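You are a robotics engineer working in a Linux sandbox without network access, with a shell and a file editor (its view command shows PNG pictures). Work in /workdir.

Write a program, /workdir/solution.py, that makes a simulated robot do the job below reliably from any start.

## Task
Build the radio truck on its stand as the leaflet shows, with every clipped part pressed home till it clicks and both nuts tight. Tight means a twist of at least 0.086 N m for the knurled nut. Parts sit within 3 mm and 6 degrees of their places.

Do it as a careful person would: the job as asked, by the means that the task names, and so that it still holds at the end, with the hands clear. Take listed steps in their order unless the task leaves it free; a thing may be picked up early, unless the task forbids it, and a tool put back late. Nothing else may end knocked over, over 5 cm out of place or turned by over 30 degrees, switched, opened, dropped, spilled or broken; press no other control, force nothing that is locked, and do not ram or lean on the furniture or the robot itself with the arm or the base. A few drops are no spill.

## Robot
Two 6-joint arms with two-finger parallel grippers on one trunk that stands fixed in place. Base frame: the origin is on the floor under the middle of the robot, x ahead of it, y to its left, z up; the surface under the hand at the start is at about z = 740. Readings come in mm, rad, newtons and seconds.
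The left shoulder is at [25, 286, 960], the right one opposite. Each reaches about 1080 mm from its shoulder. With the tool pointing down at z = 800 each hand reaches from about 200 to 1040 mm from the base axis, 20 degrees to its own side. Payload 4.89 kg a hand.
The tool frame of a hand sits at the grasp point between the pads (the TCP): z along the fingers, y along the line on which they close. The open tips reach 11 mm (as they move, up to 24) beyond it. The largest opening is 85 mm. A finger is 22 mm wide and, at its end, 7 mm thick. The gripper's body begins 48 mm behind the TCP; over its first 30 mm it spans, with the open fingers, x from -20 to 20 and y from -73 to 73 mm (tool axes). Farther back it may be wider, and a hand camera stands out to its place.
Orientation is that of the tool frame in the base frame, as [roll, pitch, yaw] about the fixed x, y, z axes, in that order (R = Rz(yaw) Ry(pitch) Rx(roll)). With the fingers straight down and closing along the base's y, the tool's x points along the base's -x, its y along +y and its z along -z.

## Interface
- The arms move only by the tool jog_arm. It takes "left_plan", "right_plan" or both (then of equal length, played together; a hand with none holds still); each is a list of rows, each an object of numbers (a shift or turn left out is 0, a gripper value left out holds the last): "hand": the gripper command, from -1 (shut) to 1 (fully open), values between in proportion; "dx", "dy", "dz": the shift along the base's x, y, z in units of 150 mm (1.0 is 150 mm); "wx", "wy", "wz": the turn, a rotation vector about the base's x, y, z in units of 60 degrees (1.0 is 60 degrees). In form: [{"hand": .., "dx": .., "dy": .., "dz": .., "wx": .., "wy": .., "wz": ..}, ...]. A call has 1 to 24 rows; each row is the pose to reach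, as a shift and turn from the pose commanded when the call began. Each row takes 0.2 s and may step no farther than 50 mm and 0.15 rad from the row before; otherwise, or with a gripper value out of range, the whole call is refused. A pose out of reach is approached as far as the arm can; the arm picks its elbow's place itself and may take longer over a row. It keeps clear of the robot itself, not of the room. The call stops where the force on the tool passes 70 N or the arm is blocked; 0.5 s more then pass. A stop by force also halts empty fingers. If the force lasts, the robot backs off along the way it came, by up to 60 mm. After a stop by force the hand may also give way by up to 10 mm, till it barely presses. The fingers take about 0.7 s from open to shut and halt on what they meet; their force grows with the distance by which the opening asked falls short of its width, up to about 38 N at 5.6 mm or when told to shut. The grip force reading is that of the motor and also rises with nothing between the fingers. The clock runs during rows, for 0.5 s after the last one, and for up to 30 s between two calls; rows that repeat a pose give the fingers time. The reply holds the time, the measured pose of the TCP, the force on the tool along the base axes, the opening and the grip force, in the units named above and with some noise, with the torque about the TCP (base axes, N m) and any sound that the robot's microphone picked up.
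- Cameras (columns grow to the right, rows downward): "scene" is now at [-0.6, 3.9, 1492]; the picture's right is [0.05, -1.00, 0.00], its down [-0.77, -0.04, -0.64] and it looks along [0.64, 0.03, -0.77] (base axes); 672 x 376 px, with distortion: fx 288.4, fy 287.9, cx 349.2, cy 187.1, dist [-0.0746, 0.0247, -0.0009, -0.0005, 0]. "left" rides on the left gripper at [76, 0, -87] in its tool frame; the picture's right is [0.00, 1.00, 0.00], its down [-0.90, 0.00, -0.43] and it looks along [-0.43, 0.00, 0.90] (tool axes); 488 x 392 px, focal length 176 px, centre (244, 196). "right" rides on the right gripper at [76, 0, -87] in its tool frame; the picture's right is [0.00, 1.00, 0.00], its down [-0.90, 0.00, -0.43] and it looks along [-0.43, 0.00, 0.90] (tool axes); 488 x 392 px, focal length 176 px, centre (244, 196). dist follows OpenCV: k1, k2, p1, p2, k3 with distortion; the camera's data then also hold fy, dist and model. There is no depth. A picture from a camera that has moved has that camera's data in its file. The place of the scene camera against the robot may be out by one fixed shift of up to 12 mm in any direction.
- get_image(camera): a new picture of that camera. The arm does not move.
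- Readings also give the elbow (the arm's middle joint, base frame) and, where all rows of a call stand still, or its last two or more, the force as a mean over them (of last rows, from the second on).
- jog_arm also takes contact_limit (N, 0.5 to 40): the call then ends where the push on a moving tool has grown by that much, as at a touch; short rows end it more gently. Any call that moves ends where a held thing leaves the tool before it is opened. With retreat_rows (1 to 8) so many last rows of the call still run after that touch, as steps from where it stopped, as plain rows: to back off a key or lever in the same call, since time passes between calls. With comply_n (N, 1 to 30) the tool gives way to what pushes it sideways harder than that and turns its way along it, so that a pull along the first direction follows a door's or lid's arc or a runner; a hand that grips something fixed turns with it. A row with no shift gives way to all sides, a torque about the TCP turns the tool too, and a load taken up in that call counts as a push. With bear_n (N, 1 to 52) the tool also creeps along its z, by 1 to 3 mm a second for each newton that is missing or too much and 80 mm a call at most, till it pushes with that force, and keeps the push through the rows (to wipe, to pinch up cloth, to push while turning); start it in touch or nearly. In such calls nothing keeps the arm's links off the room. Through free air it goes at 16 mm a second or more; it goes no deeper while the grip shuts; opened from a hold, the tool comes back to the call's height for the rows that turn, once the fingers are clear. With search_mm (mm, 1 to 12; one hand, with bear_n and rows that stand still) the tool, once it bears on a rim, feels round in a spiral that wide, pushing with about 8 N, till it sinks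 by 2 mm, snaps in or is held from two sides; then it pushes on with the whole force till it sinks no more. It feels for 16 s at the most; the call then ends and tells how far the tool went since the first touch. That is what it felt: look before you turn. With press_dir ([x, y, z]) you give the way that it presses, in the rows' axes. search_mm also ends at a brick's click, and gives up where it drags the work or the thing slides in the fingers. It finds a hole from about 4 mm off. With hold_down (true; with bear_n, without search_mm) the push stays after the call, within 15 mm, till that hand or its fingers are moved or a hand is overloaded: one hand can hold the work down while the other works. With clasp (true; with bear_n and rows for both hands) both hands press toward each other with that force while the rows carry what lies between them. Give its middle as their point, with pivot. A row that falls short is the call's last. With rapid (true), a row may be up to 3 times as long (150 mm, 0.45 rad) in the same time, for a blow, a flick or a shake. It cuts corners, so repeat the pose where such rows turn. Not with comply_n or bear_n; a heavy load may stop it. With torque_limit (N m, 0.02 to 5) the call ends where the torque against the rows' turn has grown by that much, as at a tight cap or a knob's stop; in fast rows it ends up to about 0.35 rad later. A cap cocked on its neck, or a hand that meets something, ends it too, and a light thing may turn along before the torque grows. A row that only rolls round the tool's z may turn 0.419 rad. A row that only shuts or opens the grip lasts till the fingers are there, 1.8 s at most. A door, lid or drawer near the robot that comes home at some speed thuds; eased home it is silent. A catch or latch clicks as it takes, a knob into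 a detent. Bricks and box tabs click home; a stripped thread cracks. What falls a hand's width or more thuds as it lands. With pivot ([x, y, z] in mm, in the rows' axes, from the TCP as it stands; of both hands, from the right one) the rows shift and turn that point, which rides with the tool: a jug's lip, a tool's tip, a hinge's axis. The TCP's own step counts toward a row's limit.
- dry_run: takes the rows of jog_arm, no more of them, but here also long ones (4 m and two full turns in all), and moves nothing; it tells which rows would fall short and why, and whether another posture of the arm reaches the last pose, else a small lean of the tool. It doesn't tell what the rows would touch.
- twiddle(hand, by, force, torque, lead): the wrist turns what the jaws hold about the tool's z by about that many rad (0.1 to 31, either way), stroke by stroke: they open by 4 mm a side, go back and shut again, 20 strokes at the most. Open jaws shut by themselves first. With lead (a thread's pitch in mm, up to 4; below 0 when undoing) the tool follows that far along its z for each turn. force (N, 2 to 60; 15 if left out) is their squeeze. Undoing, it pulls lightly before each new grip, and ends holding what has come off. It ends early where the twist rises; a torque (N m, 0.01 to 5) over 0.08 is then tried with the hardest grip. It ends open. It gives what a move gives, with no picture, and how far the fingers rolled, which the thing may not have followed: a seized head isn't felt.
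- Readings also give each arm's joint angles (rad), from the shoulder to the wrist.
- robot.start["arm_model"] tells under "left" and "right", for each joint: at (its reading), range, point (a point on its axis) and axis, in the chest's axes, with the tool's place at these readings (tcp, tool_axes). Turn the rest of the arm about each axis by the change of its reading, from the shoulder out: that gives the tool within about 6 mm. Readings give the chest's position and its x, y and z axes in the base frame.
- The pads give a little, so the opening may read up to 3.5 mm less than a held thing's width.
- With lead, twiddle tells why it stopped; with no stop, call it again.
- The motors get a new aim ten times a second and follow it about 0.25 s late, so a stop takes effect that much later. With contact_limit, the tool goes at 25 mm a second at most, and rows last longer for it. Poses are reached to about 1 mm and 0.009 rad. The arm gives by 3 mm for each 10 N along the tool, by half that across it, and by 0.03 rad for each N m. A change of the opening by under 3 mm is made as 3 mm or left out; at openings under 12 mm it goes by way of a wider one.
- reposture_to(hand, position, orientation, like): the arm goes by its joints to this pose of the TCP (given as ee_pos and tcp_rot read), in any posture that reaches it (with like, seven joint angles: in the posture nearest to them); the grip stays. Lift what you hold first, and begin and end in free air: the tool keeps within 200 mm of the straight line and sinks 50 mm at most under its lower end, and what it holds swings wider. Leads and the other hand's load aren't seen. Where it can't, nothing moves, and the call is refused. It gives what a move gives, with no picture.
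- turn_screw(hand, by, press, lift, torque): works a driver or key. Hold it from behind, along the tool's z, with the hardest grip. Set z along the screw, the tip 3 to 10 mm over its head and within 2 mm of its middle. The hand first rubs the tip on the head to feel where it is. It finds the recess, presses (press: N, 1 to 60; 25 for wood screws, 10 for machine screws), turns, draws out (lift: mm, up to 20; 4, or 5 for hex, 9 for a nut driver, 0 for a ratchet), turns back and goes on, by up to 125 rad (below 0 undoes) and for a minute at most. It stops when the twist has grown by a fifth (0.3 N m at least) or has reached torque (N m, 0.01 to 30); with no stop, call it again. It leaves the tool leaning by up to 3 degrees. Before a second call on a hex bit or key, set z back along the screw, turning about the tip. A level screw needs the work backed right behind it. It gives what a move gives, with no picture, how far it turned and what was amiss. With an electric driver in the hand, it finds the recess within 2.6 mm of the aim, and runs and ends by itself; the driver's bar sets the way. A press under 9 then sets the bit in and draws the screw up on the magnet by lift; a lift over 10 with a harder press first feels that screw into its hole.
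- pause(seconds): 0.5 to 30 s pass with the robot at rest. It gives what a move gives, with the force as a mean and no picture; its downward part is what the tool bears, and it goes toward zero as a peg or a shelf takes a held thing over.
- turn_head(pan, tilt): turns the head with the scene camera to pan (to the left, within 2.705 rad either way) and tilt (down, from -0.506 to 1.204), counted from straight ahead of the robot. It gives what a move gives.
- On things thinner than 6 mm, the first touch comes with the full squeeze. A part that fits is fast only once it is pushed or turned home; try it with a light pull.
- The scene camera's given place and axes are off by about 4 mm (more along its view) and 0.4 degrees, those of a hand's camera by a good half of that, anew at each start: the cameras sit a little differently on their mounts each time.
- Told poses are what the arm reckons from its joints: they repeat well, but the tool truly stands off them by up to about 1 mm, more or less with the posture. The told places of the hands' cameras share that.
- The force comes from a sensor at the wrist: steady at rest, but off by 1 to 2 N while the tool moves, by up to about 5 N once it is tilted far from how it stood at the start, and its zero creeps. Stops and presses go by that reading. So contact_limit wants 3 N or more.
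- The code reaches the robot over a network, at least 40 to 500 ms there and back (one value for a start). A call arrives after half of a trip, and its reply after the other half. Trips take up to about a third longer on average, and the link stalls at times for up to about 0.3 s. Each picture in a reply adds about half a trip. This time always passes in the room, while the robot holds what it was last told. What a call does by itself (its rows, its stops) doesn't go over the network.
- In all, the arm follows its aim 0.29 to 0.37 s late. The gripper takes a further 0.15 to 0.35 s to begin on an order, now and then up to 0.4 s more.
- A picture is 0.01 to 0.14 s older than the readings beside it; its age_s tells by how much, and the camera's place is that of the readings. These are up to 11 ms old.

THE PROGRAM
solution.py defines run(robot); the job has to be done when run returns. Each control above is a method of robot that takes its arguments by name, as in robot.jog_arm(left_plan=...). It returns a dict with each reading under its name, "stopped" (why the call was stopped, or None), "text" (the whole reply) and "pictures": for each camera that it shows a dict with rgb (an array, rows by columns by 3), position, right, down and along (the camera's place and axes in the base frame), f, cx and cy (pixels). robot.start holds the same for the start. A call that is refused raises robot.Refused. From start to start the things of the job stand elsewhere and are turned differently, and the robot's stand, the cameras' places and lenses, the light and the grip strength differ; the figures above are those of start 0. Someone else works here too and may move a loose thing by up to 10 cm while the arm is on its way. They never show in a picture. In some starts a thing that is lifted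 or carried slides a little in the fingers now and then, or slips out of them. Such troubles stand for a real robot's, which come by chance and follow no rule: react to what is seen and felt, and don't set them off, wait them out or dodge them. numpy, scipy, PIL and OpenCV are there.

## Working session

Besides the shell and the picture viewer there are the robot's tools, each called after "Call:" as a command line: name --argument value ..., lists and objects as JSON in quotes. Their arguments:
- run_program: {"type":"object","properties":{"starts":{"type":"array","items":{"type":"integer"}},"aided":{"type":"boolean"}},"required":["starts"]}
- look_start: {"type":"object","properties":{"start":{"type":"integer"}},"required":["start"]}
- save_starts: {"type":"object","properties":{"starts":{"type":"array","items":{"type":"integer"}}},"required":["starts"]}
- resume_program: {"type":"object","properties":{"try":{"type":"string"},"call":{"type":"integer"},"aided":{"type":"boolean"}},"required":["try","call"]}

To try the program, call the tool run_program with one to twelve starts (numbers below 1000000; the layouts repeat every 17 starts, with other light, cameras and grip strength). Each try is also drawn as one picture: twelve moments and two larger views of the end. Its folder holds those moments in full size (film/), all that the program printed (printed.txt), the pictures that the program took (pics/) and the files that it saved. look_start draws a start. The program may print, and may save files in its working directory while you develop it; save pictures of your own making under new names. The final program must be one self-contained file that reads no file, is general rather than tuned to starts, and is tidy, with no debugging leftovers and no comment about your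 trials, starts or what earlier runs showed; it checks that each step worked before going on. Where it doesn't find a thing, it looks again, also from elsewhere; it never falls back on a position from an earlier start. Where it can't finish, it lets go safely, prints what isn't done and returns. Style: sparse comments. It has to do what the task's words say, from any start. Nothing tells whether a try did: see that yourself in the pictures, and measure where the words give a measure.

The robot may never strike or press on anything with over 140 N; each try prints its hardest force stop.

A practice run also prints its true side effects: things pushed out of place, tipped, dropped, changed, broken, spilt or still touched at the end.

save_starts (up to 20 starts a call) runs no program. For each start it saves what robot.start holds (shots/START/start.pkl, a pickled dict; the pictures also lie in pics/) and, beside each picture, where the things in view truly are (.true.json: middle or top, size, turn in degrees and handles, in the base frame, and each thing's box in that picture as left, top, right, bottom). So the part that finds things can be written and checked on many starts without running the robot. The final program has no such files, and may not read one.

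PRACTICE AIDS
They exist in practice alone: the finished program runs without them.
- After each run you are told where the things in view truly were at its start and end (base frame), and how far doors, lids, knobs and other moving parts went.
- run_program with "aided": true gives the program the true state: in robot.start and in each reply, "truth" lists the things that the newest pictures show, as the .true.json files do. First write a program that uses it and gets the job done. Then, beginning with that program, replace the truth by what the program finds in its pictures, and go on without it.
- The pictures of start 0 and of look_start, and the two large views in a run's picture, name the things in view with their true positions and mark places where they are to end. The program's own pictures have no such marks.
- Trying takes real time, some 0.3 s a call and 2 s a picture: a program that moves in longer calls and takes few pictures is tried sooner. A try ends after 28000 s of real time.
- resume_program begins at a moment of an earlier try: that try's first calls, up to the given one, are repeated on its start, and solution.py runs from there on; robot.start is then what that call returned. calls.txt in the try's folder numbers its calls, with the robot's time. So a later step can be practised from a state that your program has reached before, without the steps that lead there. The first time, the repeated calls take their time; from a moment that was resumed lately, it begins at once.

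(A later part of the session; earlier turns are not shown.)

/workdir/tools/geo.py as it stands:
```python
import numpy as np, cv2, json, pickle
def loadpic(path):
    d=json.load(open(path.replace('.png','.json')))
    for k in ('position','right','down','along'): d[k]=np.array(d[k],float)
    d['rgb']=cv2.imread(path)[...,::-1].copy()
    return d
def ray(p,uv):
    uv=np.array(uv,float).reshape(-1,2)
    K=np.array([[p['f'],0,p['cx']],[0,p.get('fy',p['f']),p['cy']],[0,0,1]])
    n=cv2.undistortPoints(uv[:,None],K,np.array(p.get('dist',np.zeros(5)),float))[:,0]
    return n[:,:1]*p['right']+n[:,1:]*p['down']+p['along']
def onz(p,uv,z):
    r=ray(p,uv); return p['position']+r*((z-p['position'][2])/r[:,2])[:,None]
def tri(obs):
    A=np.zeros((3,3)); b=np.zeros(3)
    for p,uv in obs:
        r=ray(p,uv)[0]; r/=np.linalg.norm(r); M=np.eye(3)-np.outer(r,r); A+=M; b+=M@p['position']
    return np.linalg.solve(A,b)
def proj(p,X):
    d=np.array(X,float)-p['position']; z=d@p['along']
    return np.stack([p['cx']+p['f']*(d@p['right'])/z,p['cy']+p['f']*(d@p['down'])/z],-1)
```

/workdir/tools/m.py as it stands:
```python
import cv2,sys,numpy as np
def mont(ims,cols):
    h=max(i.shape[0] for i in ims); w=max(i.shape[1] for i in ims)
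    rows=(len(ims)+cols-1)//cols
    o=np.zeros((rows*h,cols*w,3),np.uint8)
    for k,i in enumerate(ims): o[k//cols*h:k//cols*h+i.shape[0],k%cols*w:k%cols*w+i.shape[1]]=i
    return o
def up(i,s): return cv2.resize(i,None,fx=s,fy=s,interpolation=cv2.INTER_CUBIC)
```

View /workdir/v/a.png

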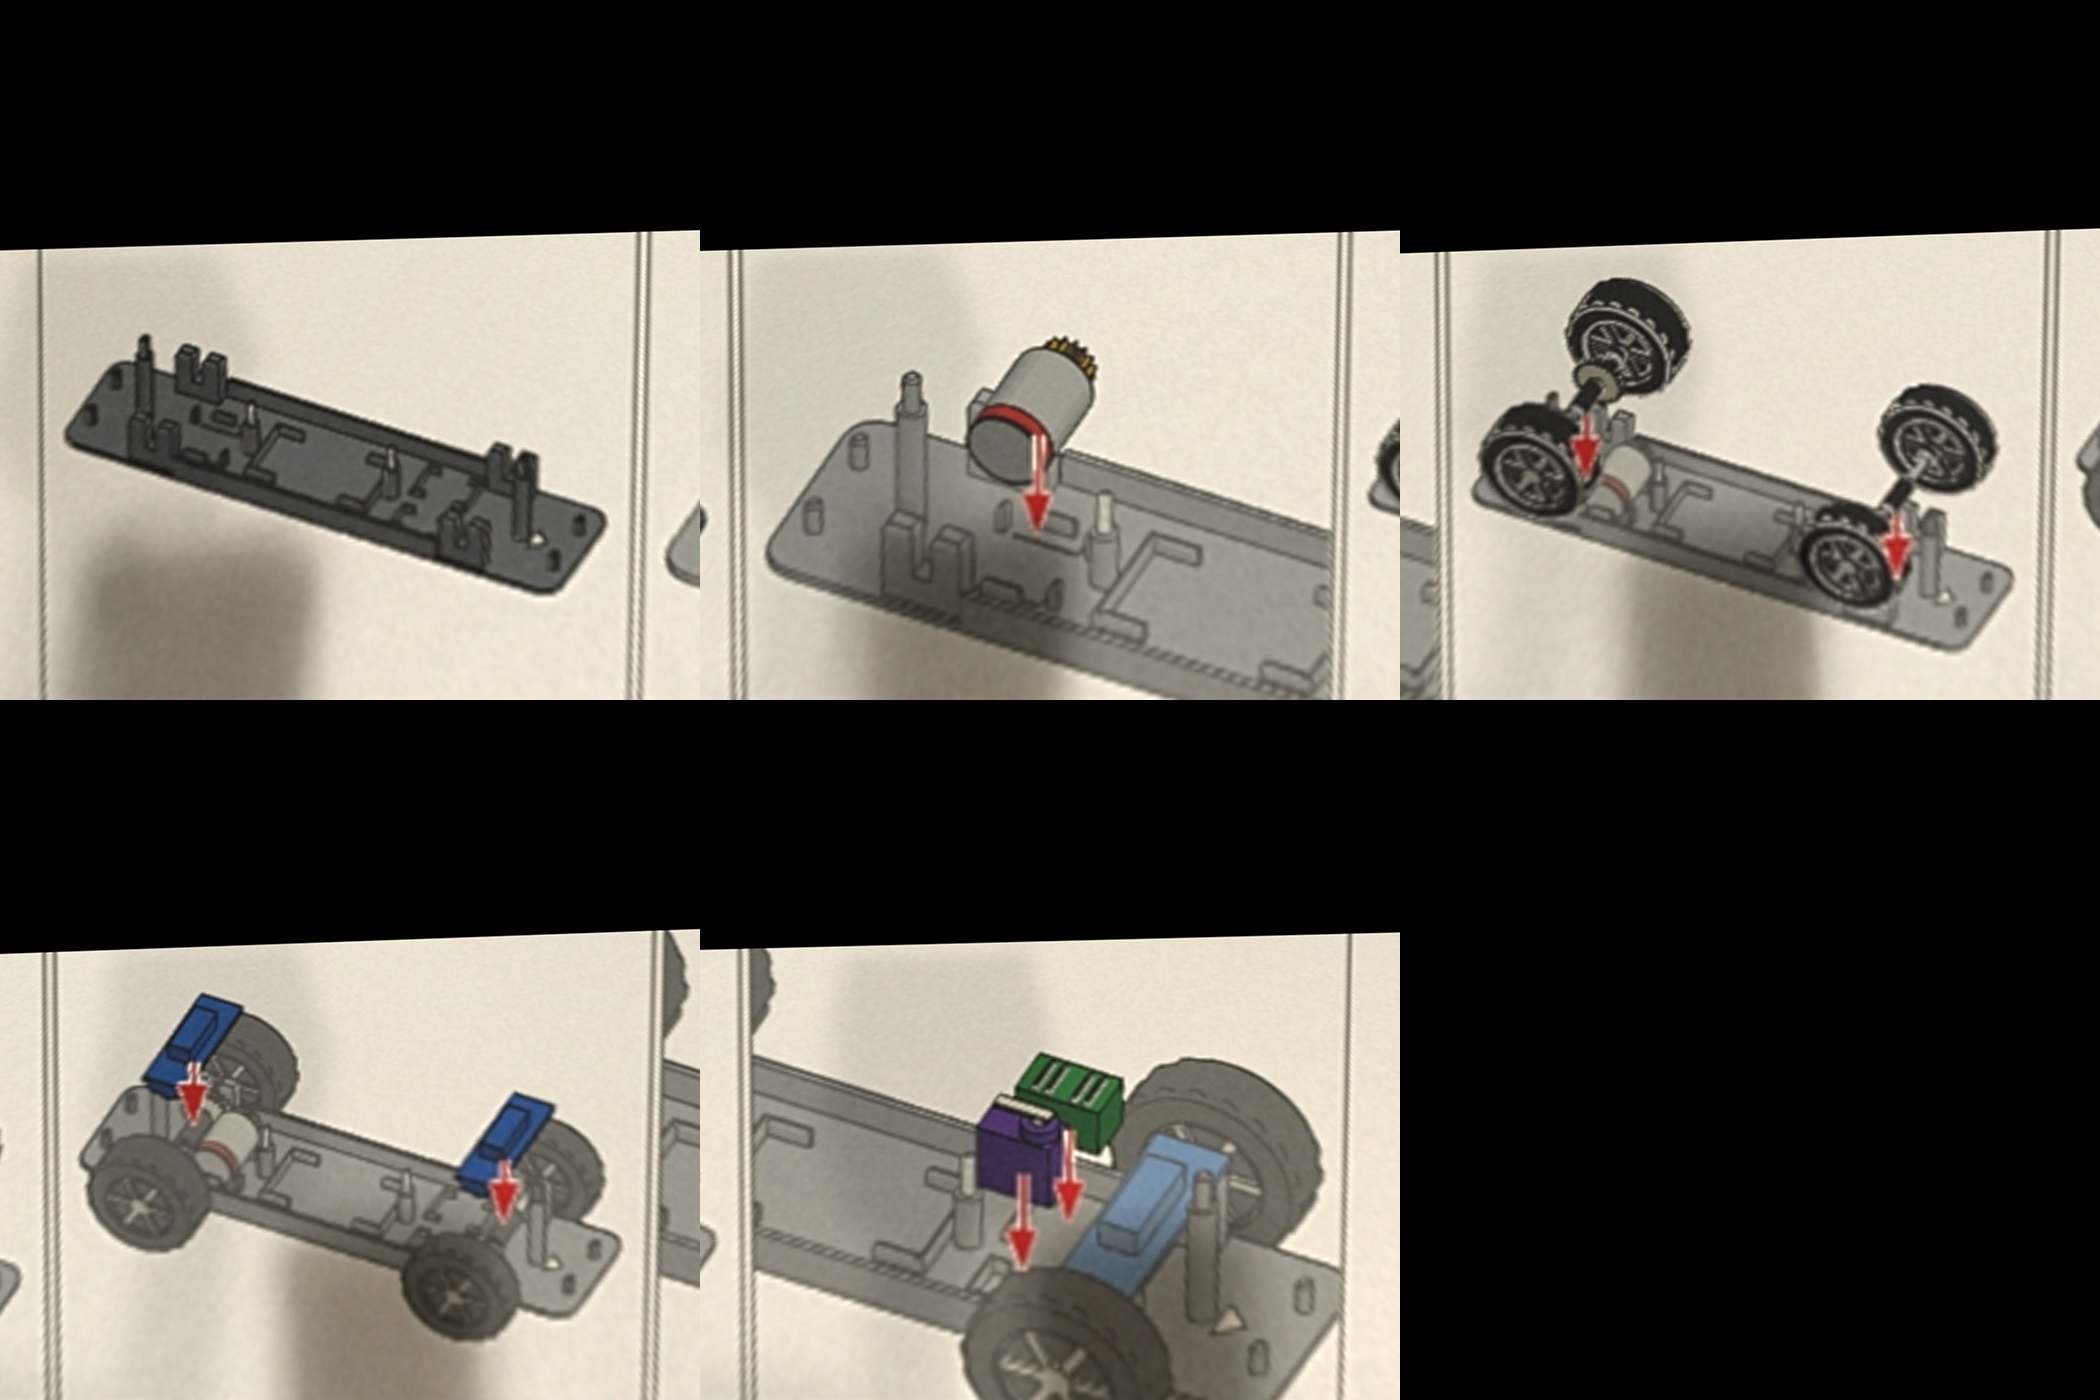

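View /workdir/v/b.png

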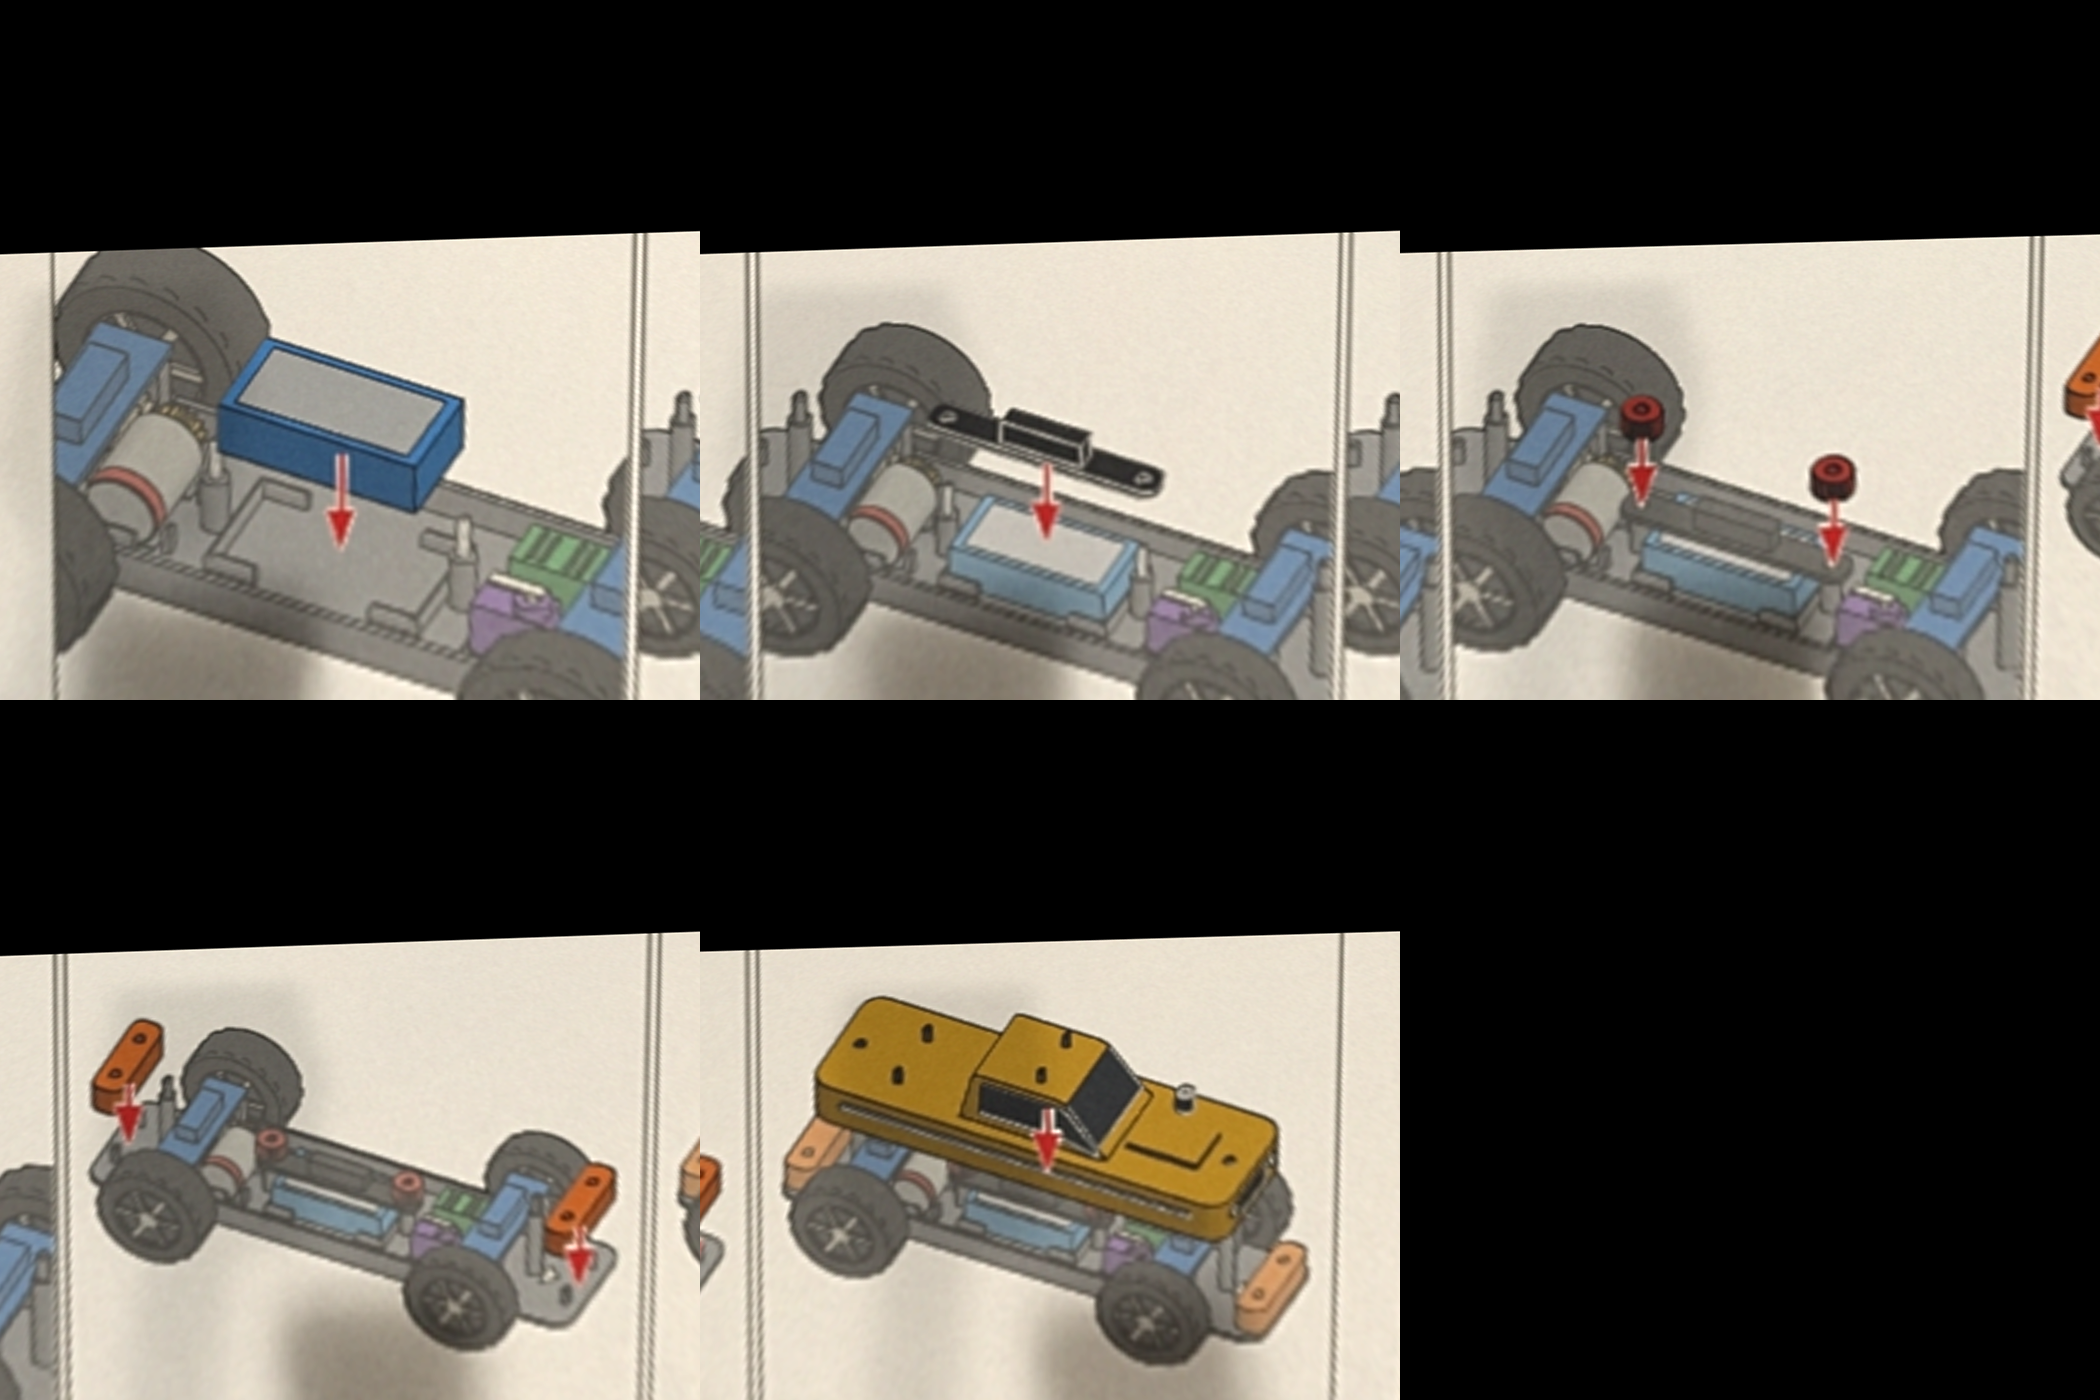

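View /workdir/v/c.png

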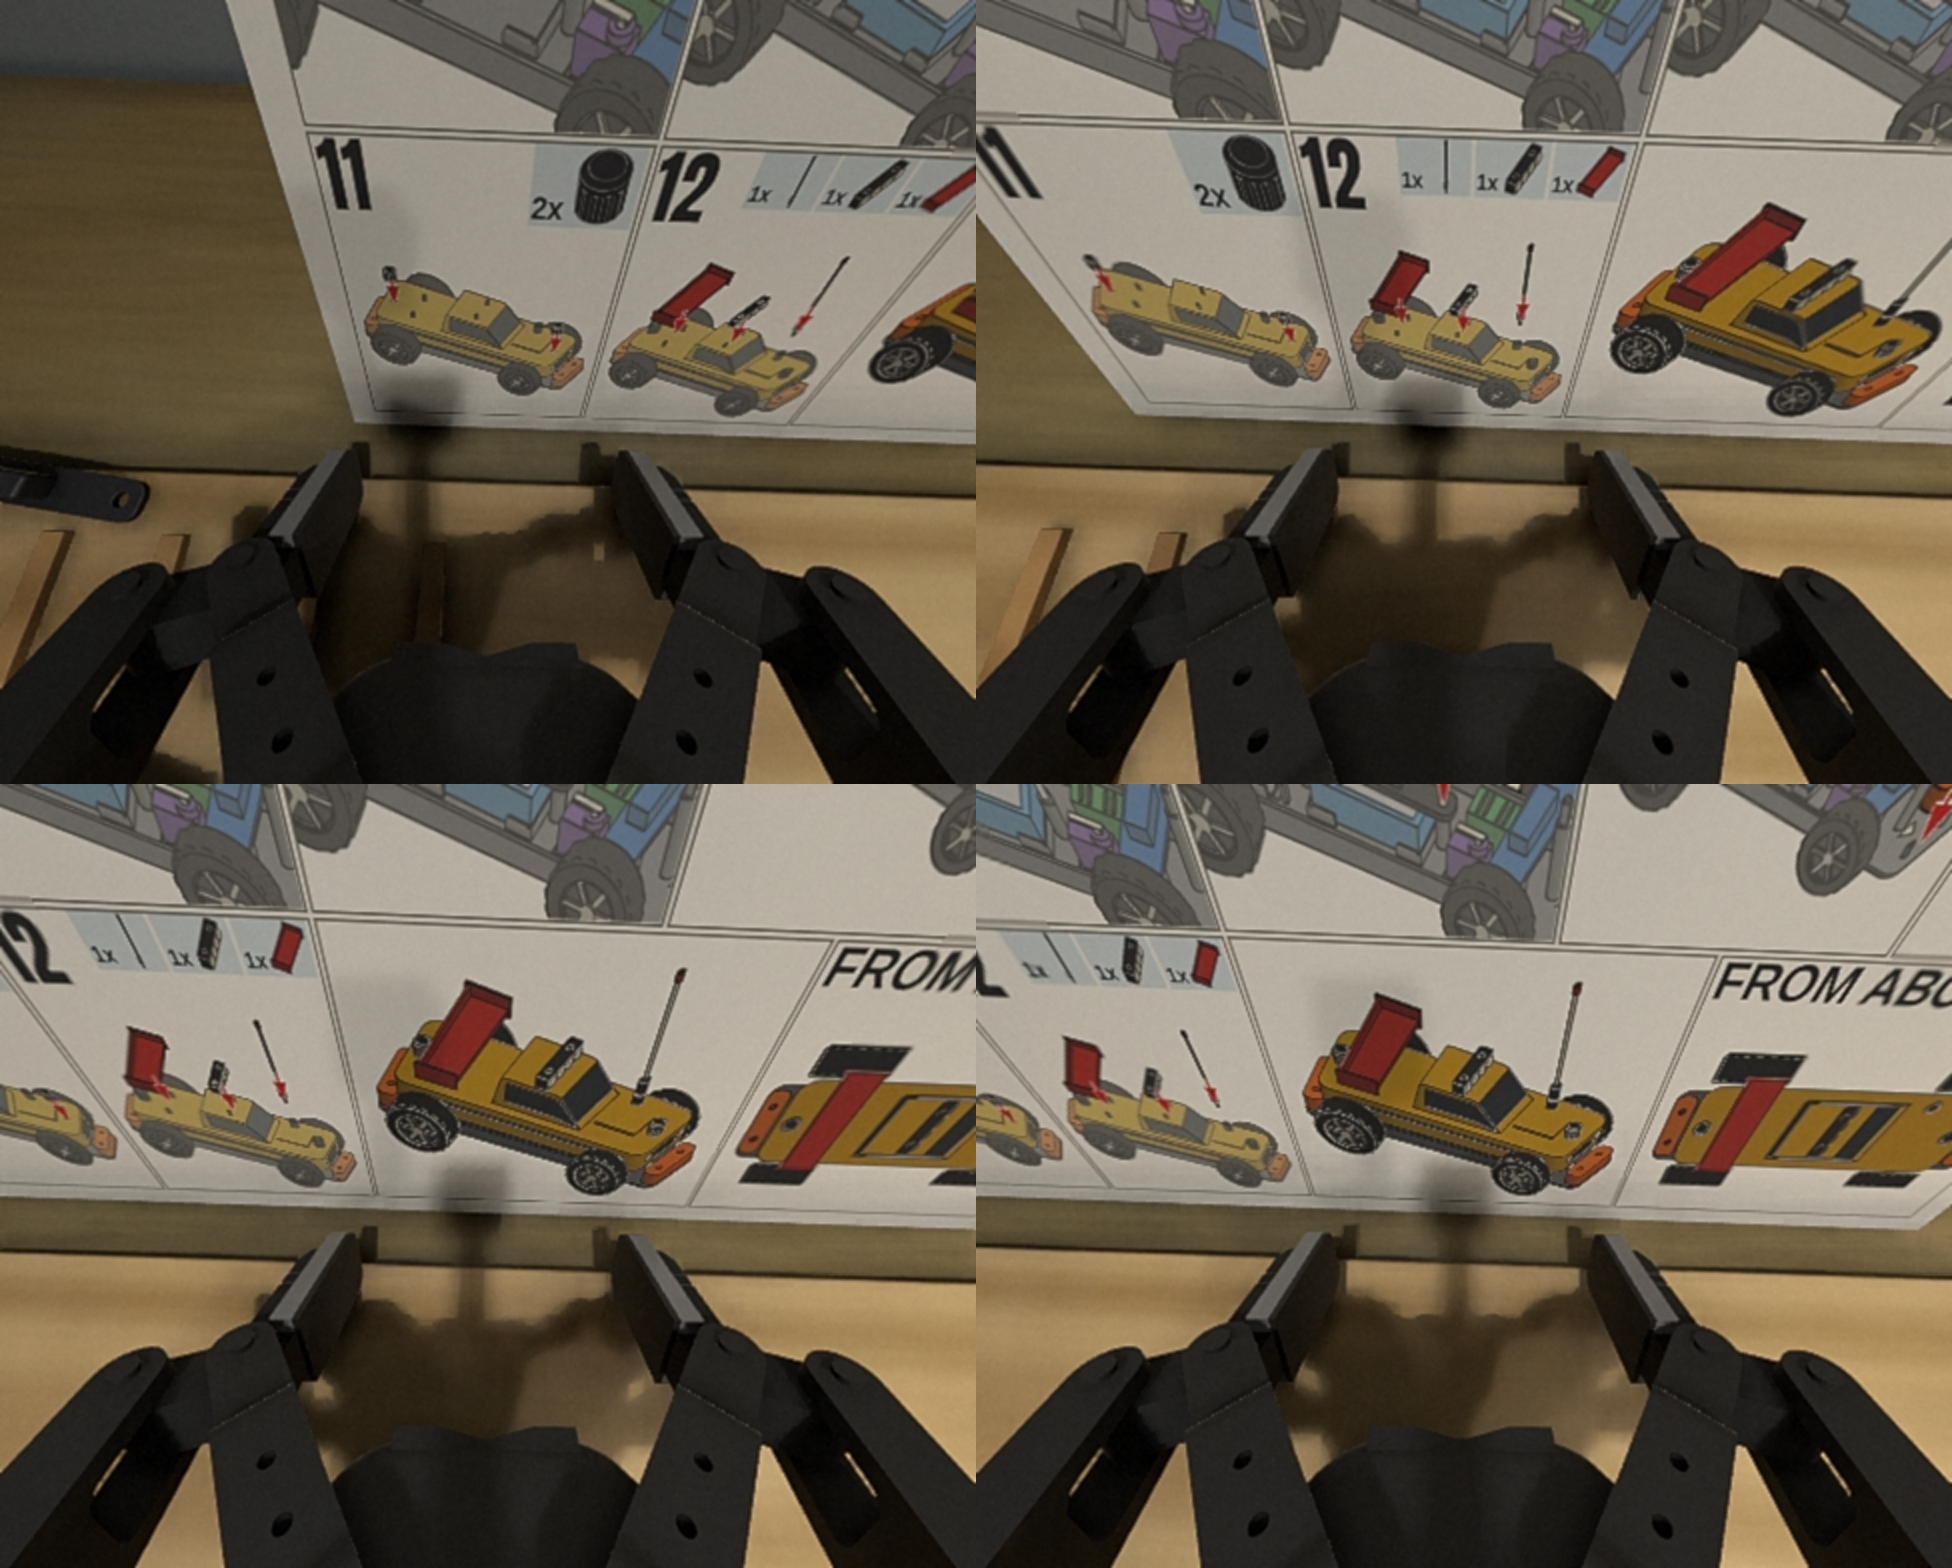

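```bash
cd /workdir; python3 -c "
import sys,pickle; sys.path.insert(0,'tools')
from m import *
L=pickle.load(open('runs/003_start0/log.pkl','rb'))
ims=[l['pic']['rgb'][::-1,::-1,::-1] for l in L]
cv2.imwrite('v/b.png',mont([up(i[130:],2) for i in ims[12:]],2))
seen={}
for l in L:
    for t in l['truth'] or []:
        seen[t['name']]=t
for t in seen.values(): print(t)
"
```

```text
{'name': 'geared axle', 'centre': [645.0, 246.0, 784.0], 'size': [59.0, 128.0, 59.0], 'yaw': -7.0, 'tilt': 5, 'foot_top_z': [752.0, 816.0]}
{'name': 'plain axle', 'centre': [546.0, 472.0, 778.0], 'size': [59.0, 116.0, 59.0], 'yaw': -15.0, 'tilt': 8, 'foot_top_z': [740.0, 815.0]}
{'name': 'battery pack', 'centre': [422.0, 234.0, 749.0], 'size': [62.0, 32.0, 18.0], 'yaw': 105.0, 'tilt': 0, 'foot_top_z': [740.0, 758.0]}
{'name': 'battery strap', 'centre': [749.0, 380.0, 760.0], 'size': [92.0, 14.0, 13.0], 'yaw': -98.0, 'tilt': 0, 'foot_top_z': [754.0, 767.0]}
{'name': 'truck body', 'centre': [787.0, -320.0, 779.0], 'size': [236.0, 76.0, 61.0], 'yaw': -115.0, 'tilt': 9, 'foot_top_z': [740.0, 819.0]}
{'name': 'truck motor', 'centre': [472.0, 362.0, 766.0], 'size': [24.0, 42.0, 24.0], 'yaw': 89.0, 'tilt': 24, 'foot_top_z': [751.0, 782.0]}
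{'name': 'axle keeper', 'centre': [468.0, 462.0, 759.0], 'size': [23.0, 69.0, 23.0], 'yaw': 174.0, 'tilt': 15, 'foot_top_z': [739.0, 779.0]}
{'name': 'steering servo', 'centre': [427.0, 333.0, 755.0], 'size': [23.0, 12.0, 30.0], 'yaw': 109.0, 'tilt': 0, 'foot_top_z': [740.0, 769.0]}
{'name': 'receiver', 'centre': [429.0, 75.0, 748.0], 'size': [26.0, 16.0, 16.0], 'yaw': 174.0, 'tilt': 0, 'foot_top_z': [740.0, 756.0]}
{'name': 'knurled nut', 'centre': [639.0, -28.0, 760.0], 'size': [16.0, 16.0, 13.0], 'yaw': 81.0, 'tilt': 0, 'foot_top_z': [754.0, 767.0]}
{'name': 'bumper', 'centre': [446.0, -292.0, 759.0], 'size': [17.0, 58.0, 16.0], 'yaw': -80.0, 'tilt': 23, 'foot_top_z': [740.0, 778.0]}
{'name': 'post stopper', 'centre': [495.0, -44.0, 761.0], 'size': [14.0, 14.0, 14.0], 'yaw': 116.0, 'tilt': 0, 'foot_top_z': [754.0, 767.0]}
```

View /workdir/v/b.png

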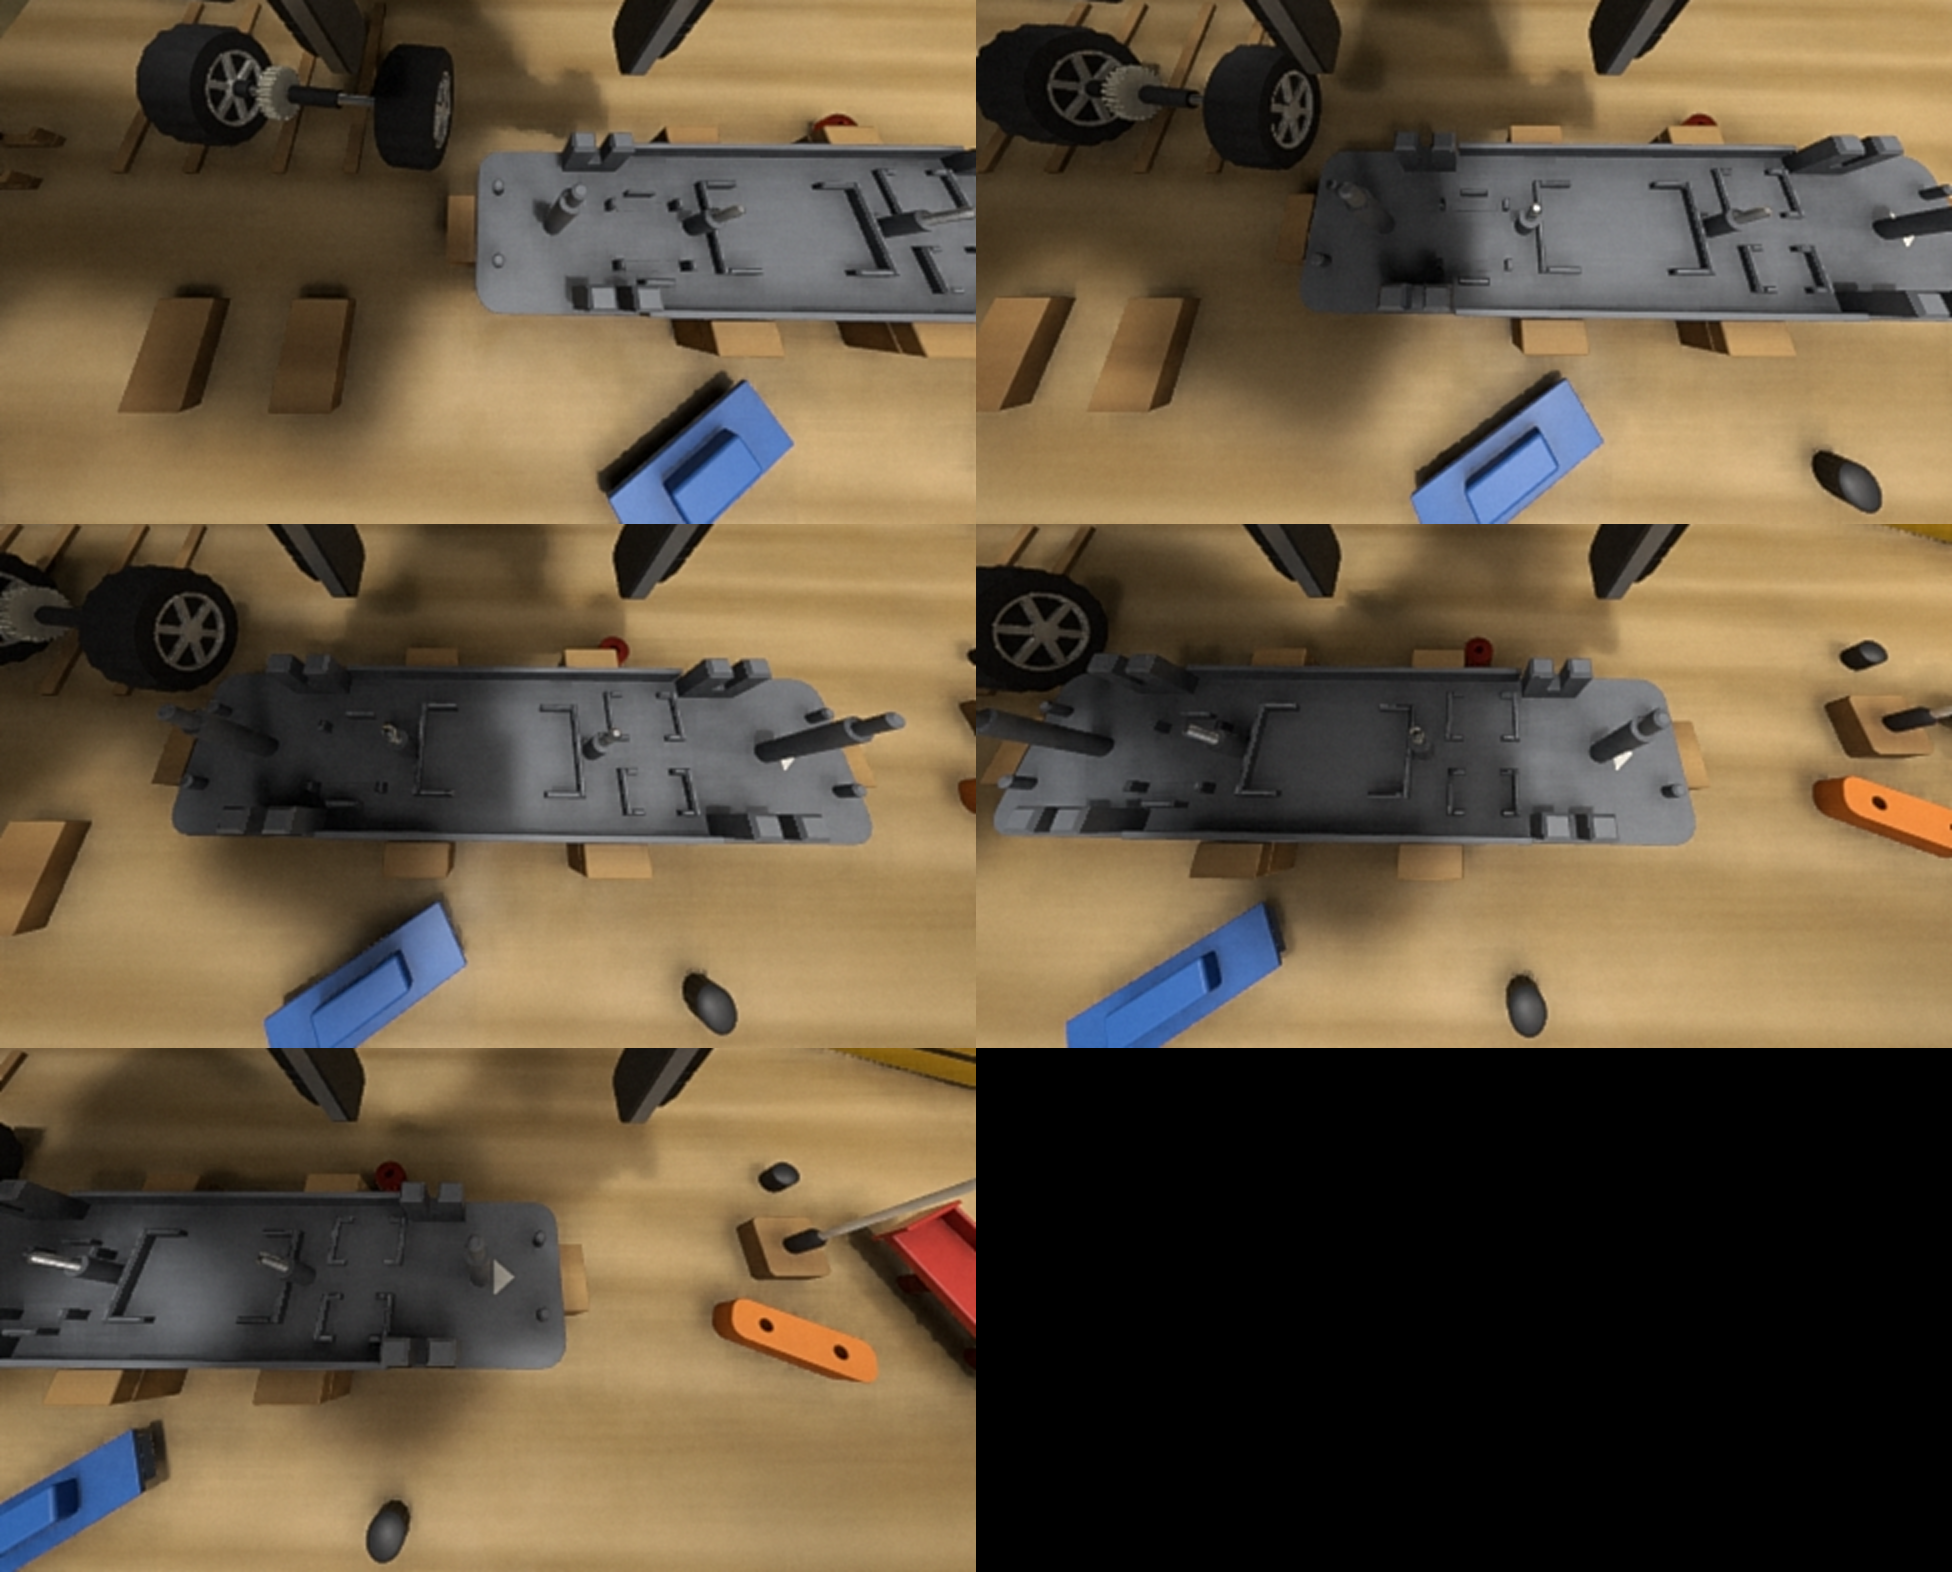

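```bash
cd /workdir; cat > tools/x0.py <<'E'
import numpy as np, pickle, time
from scipy.spatial.transform import Rotation as Rot
def eul(r): return Rot.from_euler('xyz',r).as_matrix()
def rv(v): return Rot.from_rotvec(v).as_matrix()
def Rz(d): return rv([0,0,np.radians(d)])
def Ry(d): return rv([0,np.radians(d),0])
def Rx(d): return rv([np.radians(d),0,0])
DOWN=np.diag([-1.,1,-1])
CAM=np.array([76.,0,-87])
class X:
    def __init__(s,robot):
        s.r=robot; s.last=robot.start; s.log=[]
        s.cmd={h:s.pose(h) for h in ('left','right')}
    def pose(s,h):
        return np.array(s.last[h+'_ee_pos']),eul(s.last[h+'_tcp_rot'])
    def err(s,h):
        p,R=s.pose(h); p0,R0=s.cmd[h]
        return (p-p0).round(2),(Rot.from_matrix(R@R0.T).as_rotvec()*1000).round(1)
    def move(s,h,p=None,R=None,g=None,step=45,hold=0,**kw):
        p0,R0=s.cmd[h]
        p=p0 if p is None else np.array(p,float); R=R0 if R is None else R
        d=p-p0; w=Rot.from_matrix(R@R0.T).as_rotvec()
        n=max(1,int(np.ceil(max(np.linalg.norm(d)/step,np.linalg.norm(w)/.14))))
        k=0
        while k<n:
            m=min(24-hold,n-k); rows=[]
            for i in range(1,m+1):
                a=d*i/n/150; b=w*i/n/np.radians(60)
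                row=dict(dx=a[0],dy=a[1],dz=a[2],wx=b[0],wy=b[1],wz=b[2])
                if g is not None: row['hand']=g
                rows.append(row)
            rows+=[rows[-1]]*hold
            s.last=s.r.jog_arm(**{h+'_plan':rows},**kw); k+=m
            if s.last['stopped']:
                print('STOP',s.last['stopped']); s.cmd[h]=s.pose(h); return s.last
        s.cmd[h]=(p,R)
        return s.last
    def pic(s,h,tag=''):
        r=s.r.get_image(camera=h); p=r['pictures'][h]
        s.log.append(dict(tag=tag,hand=h,pic=p,pose=s.pose(h) if h!='scene' else None,opening=s.last.get(h+'_opening'),truth=r.get('truth')))
        return p
    def save(s): pickle.dump(s.log,open('log.pkl','wb'))
    def view(s,h,T,yaw,tilt,beta,zmin,tag=''):
        R=Rz(yaw)@Ry(-tilt)@DOWN
        d=R@np.array([-np.sin(np.radians(beta)),0,np.cos(np.radians(beta))])
        low=min((R@(np.array(q)-CAM))[2] for q in ([11,50,12],[-11,50,12],[100,0,-70]))
        k=(zmin-low-T[2])/-d[2]
        s.move(h,np.array(T)-d*k-R@CAM,R,hold=2); return s.pic(h,tag)
E
cat tools/x0.py > solution.py; cat >> solution.py <<'E'
def run(robot):
    import os; print(os.getcwd(), os.cpu_count(), os.getpid())
    x=X(robot); rng=np.random.default_rng(0)
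    r=x.move('right',[450,-450,1050])
    for i in range(4):
        x.move('left',np.array([580,40,950])+rng.uniform(-50,50,3),Rz(rng.uniform(-90,90))@DOWN)
        print('moved',*x.err('left'))
        for j in range(2):
            x.last=robot.pause(seconds=.5); print('  pause',*x.err('left'))
        for j in range(4):
            x.move('left',x.cmd['left'][0]+[.3,-.3,.3]); print('  small',*x.err('left'))
        x.move('left',x.cmd['left'][0]+[0,0,-10],step=3,hold=1); print('  down',*x.err('left'))
    t=time.time()
    for T in ([584,120,785],[584,30,785],[584,-55,785]):
        x.move('left',[584,30,940],Rz(-90)@DOWN) 
        for yaw in (-170,-135,-90,-45,0,45,90,135):
            x.view('left',T,yaw,0,8 if yaw%90==0 else 28,850,'ch')
        for yaw in (135,90,0,-90,-170):
            if abs(yaw)==90 and T[1]<0 and yaw>0: continue
            x.view('left',T,yaw,22,20,850,'ch')
    print('real',time.time()-t)
    x.move('left',[584,30,1000],Rz(-90)@DOWN)
    x.save()
E
```

```text
(no output)
```

Call:
run_program --starts '[0]' --aided true

```text
start 0: the program ran to its end; ended at 210 s after 113 calls; force stops 0; side effects: none; picture: runs/005_start0/film.png
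truly, at the start (base frame, mm): geared axle middle [643.0, 257.0, 784.0], turned -7.0 degrees; plain axle middle [546.0, 477.0, 778.0], turned -17.0 degrees; battery pack middle [450.0, 255.0, 762.0], turned 134.0 degrees; battery strap middle [750.0, 391.0, 760.0], turned -97.0 degrees; truck body middle [783.0, -307.0, 780.0], turned -119.0 degrees; truck motor middle [472.0, 368.0, 766.0], turned 88.0 degrees; axle keeper middle [499.0, 95.0, 766.0], turned 31.0 degrees; axle keeper middle [467.0, 470.0, 759.0], turned 171.0 degrees; steering servo middle [427.0, 333.0, 755.0], turned 109.0 degrees; receiver middle [429.0, 75.0, 748.0], turned 174.0 degrees; knurled nut middle [406.0, -38.0, 746.0], turned 69.0 degrees; knurled nut middle [639.0, -17.0, 760.0], turned 81.0 degrees; bumper middle [559.0, -204.0, 762.0], turned 159.0 degrees; bumper middle [449.0, -282.0, 760.0], turned -71.0 degrees; post stopper middle [640.0, -230.0, 761.0], turned 103.0 degrees; post stopper middle [495.0, -32.0, 761.0], turned 117.0 degrees
truly, at the end (base frame, mm): geared axle middle [643.0, 257.0, 784.0], turned -7.0 degrees; plain axle middle [546.0, 477.0, 778.0], turned -17.0 degrees; battery pack middle [450.0, 255.0, 762.0], turned 134.0 degrees; battery strap middle [750.0, 391.0, 760.0], turned -97.0 degrees; truck body middle [783.0, -307.0, 780.0], turned -119.0 degrees; truck motor middle [472.0, 368.0, 766.0], turned 88.0 degrees; axle keeper middle [499.0, 95.0, 766.0], turned 31.0 degrees; axle keeper middle [467.0, 470.0, 759.0], turned 171.0 degrees; steering servo middle [427.0, 333.0, 755.0], turned 109.0 degrees; receiver middle [429.0, 75.0, 748.0], turned 174.0 degrees; knurled nut middle [406.0, -38.0, 746.0], turned 69.0 degrees; knurled nut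 middle [639.0, -17.0, 760.0], turned 81.0 degrees; bumper middle [559.0, -204.0, 762.0], turned 159.0 degrees; bumper middle [449.0, -282.0, 760.0], turned -71.0 degrees; post stopper middle [640.0, -230.0, 761.0], turned 103.0 degrees; post stopper middle [495.0, -32.0, 761.0], turned 117.0 degrees
/workdir/runs/005_start0 2 1171
moved [-0.1  -0.48 -0.2 ] [-3.1  1.4  0.3]
  pause [-0.2   0.22 -0.1 ] [-3.   0.2  1.3]
  pause [-0.2   0.22 -0.1 ] [-3.   0.2  1.3]
  small [-0.5   0.52 -0.4 ] [-3.   0.2  1.3]
  small [-0.1  -0.18  0.1 ] [-3.   0.2  1.3]
  small [-0.4   0.22 -0.1 ] [-3.   0.2  1.3]
  small [ 0.1  -0.18 -0.5 ] [-3.1  1.4  1.3]
  down [ 0.2  -0.08  0.  ] [-3.1  1.4  1.3]
moved [ 0.17  0.32 -0.36] [-0.3 -0.3 -3.4]
  pause [ 0.17  0.12 -0.26] [-0.3 -0.3 -3.4]
  pause [ 0.17  0.12 -0.26] [-0.3 -0.3 -3.4]
  small [-0.13  0.42 -0.56] [-0.3 -0.3 -3.4]
  small [-0.43 -0.18  0.04] [-0.3 -0.3 -3.4]
  small [ 0.07  0.12 -0.26] [-0.3 -0.3 -3.4]
  small [-0.23  0.42 -0.56] [-0.3 -0.3 -3.4]
  down [0.07 0.22 0.34] [-0.3 -0.3 -3.4]
moved [ 0.14 -0.21 -0.39] [ 2.  -0.4 -0.4]
  pause [ 0.24 -0.21 -0.49] [ 2.  -0.4  1.6]
  pause [ 0.24 -0.21 -0.49] [ 2.  -0.4  1.6]
  small [-0.06 -0.11  0.21] [ 2.  -0.4  1.6]
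  small [-0.36  0.19 -0.19] [ 2.  -0.4  1.6]
  small [ 0.34 -0.51 -0.49] [ 2.  -0.4  1.6]
  small [ 0.04 -0.01 -0.69] [ 2.  -0.4  1.6]
  down [-0.16  0.09  0.11] [ 2.  -0.4  1.6]
moved [0.16 0.24 0.03] [-0.2  4.1 -2.6]
  pause [0.16 0.54 0.03] [-1.9  3.1 -3.6]
  pause [0.16 0.54 0.03] [-1.9  3.1 -3.6]
  small [-0.04 -0.16 -0.37] [-1.9  3.1 -3.6]
  small [-0.34  0.34 -0.47] [-1.9  3.1 -3.6]
  small [ 0.56 -0.06  0.13] [-1.9  3.1 -3.6]
  small [ 0.26  0.14 -0.27] [-1.9  3.1 -3.6]
  down [0.06 0.04 0.63] [-1.9  3.1 -3.6]
real 89.26610803604126
```

```bash
cd /workdir; cat > /tmp/a.py <<'E'
import sys,pickle; sys.path.insert(0,'tools')
from m import *
from geo import *
exec(open('tools/x0.py').read())
L=pickle.load(open('runs/005_start0/log.pkl','rb'))
np.set_printoptions(precision=4,suppress=True)
for l in L[:13:2]:
    p=l['pic']; t,R=l['pose']; C=np.stack([p['right'],p['down'],p['along']],1)
    print(R.T@(p['position']-t),(R.T@C).ravel(),p['f'],p['cx'],p['cy'])
for k in range(17):
    d=pickle.load(open(f'shots/{k}/start.pkl','rb'))
    print(k,[(p['f'],p['cx'],p['cy'],p.get('dist')) for p in d['pictures'].values()][1:], [ (eul(d[h+'_tcp_rot']).T@(d['pictures'][h]['position']-d[h+'_ee_pos'])).round(1) for h in ('left','right')])
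cv2.imwrite('v/a.png',mont([l['pic']['rgb'][...,::-1] for l in L[13:25]],4))
E
python3 /tmp/a.py
```

```text
[ 75.8253  -0.0536 -86.3042] [-0.0003 -0.903  -0.4296  1.     -0.0002 -0.0006  0.0006 -0.4296  0.903 ] 175.7 244.0 196.0
[ 75.6604   0.327  -86.374 ] [-0.0022 -0.9034 -0.4288  1.     -0.002  -0.0009  0.     -0.4288  0.9034] 175.7 244.0 196.0
[ 75.6999   0.0693 -86.5001] [-0.0021 -0.9026 -0.4306  1.     -0.0029  0.0011 -0.0022 -0.4306  0.9026] 175.7 244.0 196.0
[ 75.5     -0.0399 -86.6002] [-0.0026 -0.9024 -0.4309  1.     -0.0021 -0.0016  0.0006 -0.4309  0.9024] 175.7 244.0 196.0
[ 75.9863  -0.4961 -86.5725] [-0.0006 -0.9025 -0.4307  1.0001 -0.0003 -0.0008  0.0006 -0.4308  0.9025] 175.7 244.0 196.0
[ 75.6537   0.2677 -86.1082] [-0.0008 -0.9024 -0.431   1.     -0.0008 -0.0001 -0.0002 -0.431   0.9024] 175.7 244.0 196.0
[ 76.5426  -0.3506 -86.3538] [ 0.     -0.903  -0.4296  1.      0.      0.0002 -0.0002 -0.4296  0.9031] 175.7 244.0 196.0
0 [(175.7, 244.0, 196.0, None), (175.7, 244.0, 196.0, None)] [array([ 75.5,   0.1, -86.2]), array([ 75.9,   0.5, -87.1])]
1 [(175.7, 244.0, 196.0, None), (175.7, 244.0, 196.0, None)] [array([ 76.1,   0.1, -86.2]), array([ 75.3,  -0.9, -87.3])]
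2 [(175.7, 244.0, 196.0, None), (175.7, 244.0, 196.0, None)] [array([ 75.7,  -0. , -86.5]), array([ 75.1,  -0.1, -87. ])]
3 [(175.7, 244.0, 196.0, None), (175.7, 244.0, 196.0, None)] [array([ 75.9,  -0. , -86.5]), array([ 76. ,  -0.6, -87. ])]
4 [(175.7, 244.0, 196.0, None), (175.7, 244.0, 196.0, None)] [array([ 75.4,   0.2, -86.5]), array([ 75.8,   0.5, -87.1])]
5 [(175.7, 244.0, 196.0, None), (175.7, 244.0, 196.0, None)] [array([ 75.4,   0. , -86.3]), array([ 75.9,   0.8, -86.9])]
6 [(175.7, 244.0, 196.0, None), (175.7, 244.0, 196.0, None)] [array([ 76.1,   0.4, -86.1]), array([ 76.3,  -0.6, -86.9])]
7 [(175.7, 244.0, 196.0, None), (175.7, 244.0, 196.0, None)] [array([ 76.2,   0.2, -86.2]), array([ 75.6,  -0.9, -87. ])]
8 [(175.7, 244.0, 196.0, None), (175.7, 244.0, 196.0, None)] [array([ 76. ,   0.1, -86.4]), array([ 75.7,  -0.8, -86.9])]
9 [(175.7, 244.0, 196.0, None), (175.7, 244.0, 196.0, None)] [array([ 76.1,   0.4, -86.3]), array([ 76.1,  -0.5, -86.9])]
10 [(175.7, 244.0, 196.0, None), (175.7, 244.0, 196.0, None)] [array([ 75.3,   0.2, -86.1]), array([ 75.6,   0.9, -87.1])]
11 [(175.7, 244.0, 196.0, None), (175.7, 244.0, 196.0, None)] [array([ 76. ,  -0.2, -86.6]), array([ 75.4,  -0.6, -86.8])]
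12 [(175.7, 244.0, 196.0, None), (175.7, 244.0, 196.0, None)] [array([ 75.5,  -0.3, -86.3]), array([ 75.6,   0.2, -86.8])]
13 [(175.7, 244.0, 196.0, None), (175.7, 244.0, 196.0, None)] [array([ 75.4,  -0.2, -86.2]), array([ 75.4,   0.5, -87.3])]
14 [(175.7, 244.0, 196.0, None), (175.7, 244.0, 196.0, None)] [array([ 76.2,  -0.1, -86.2]), array([ 75.7,  -0.7, -87.2])]
15 [(175.7, 244.0, 196.0, None), (175.7, 244.0, 196.0, None)] [array([ 75.1,  -0.4, -86.4]), array([ 75.1,   0.5, -87.1])]
16 [(175.7, 244.0, 196.0, None), (175.7, 244.0, 196.0, None)] [array([ 75.6,  -0.5, -86. ]), array([ 75. ,  -0.2, -87. ])]
```

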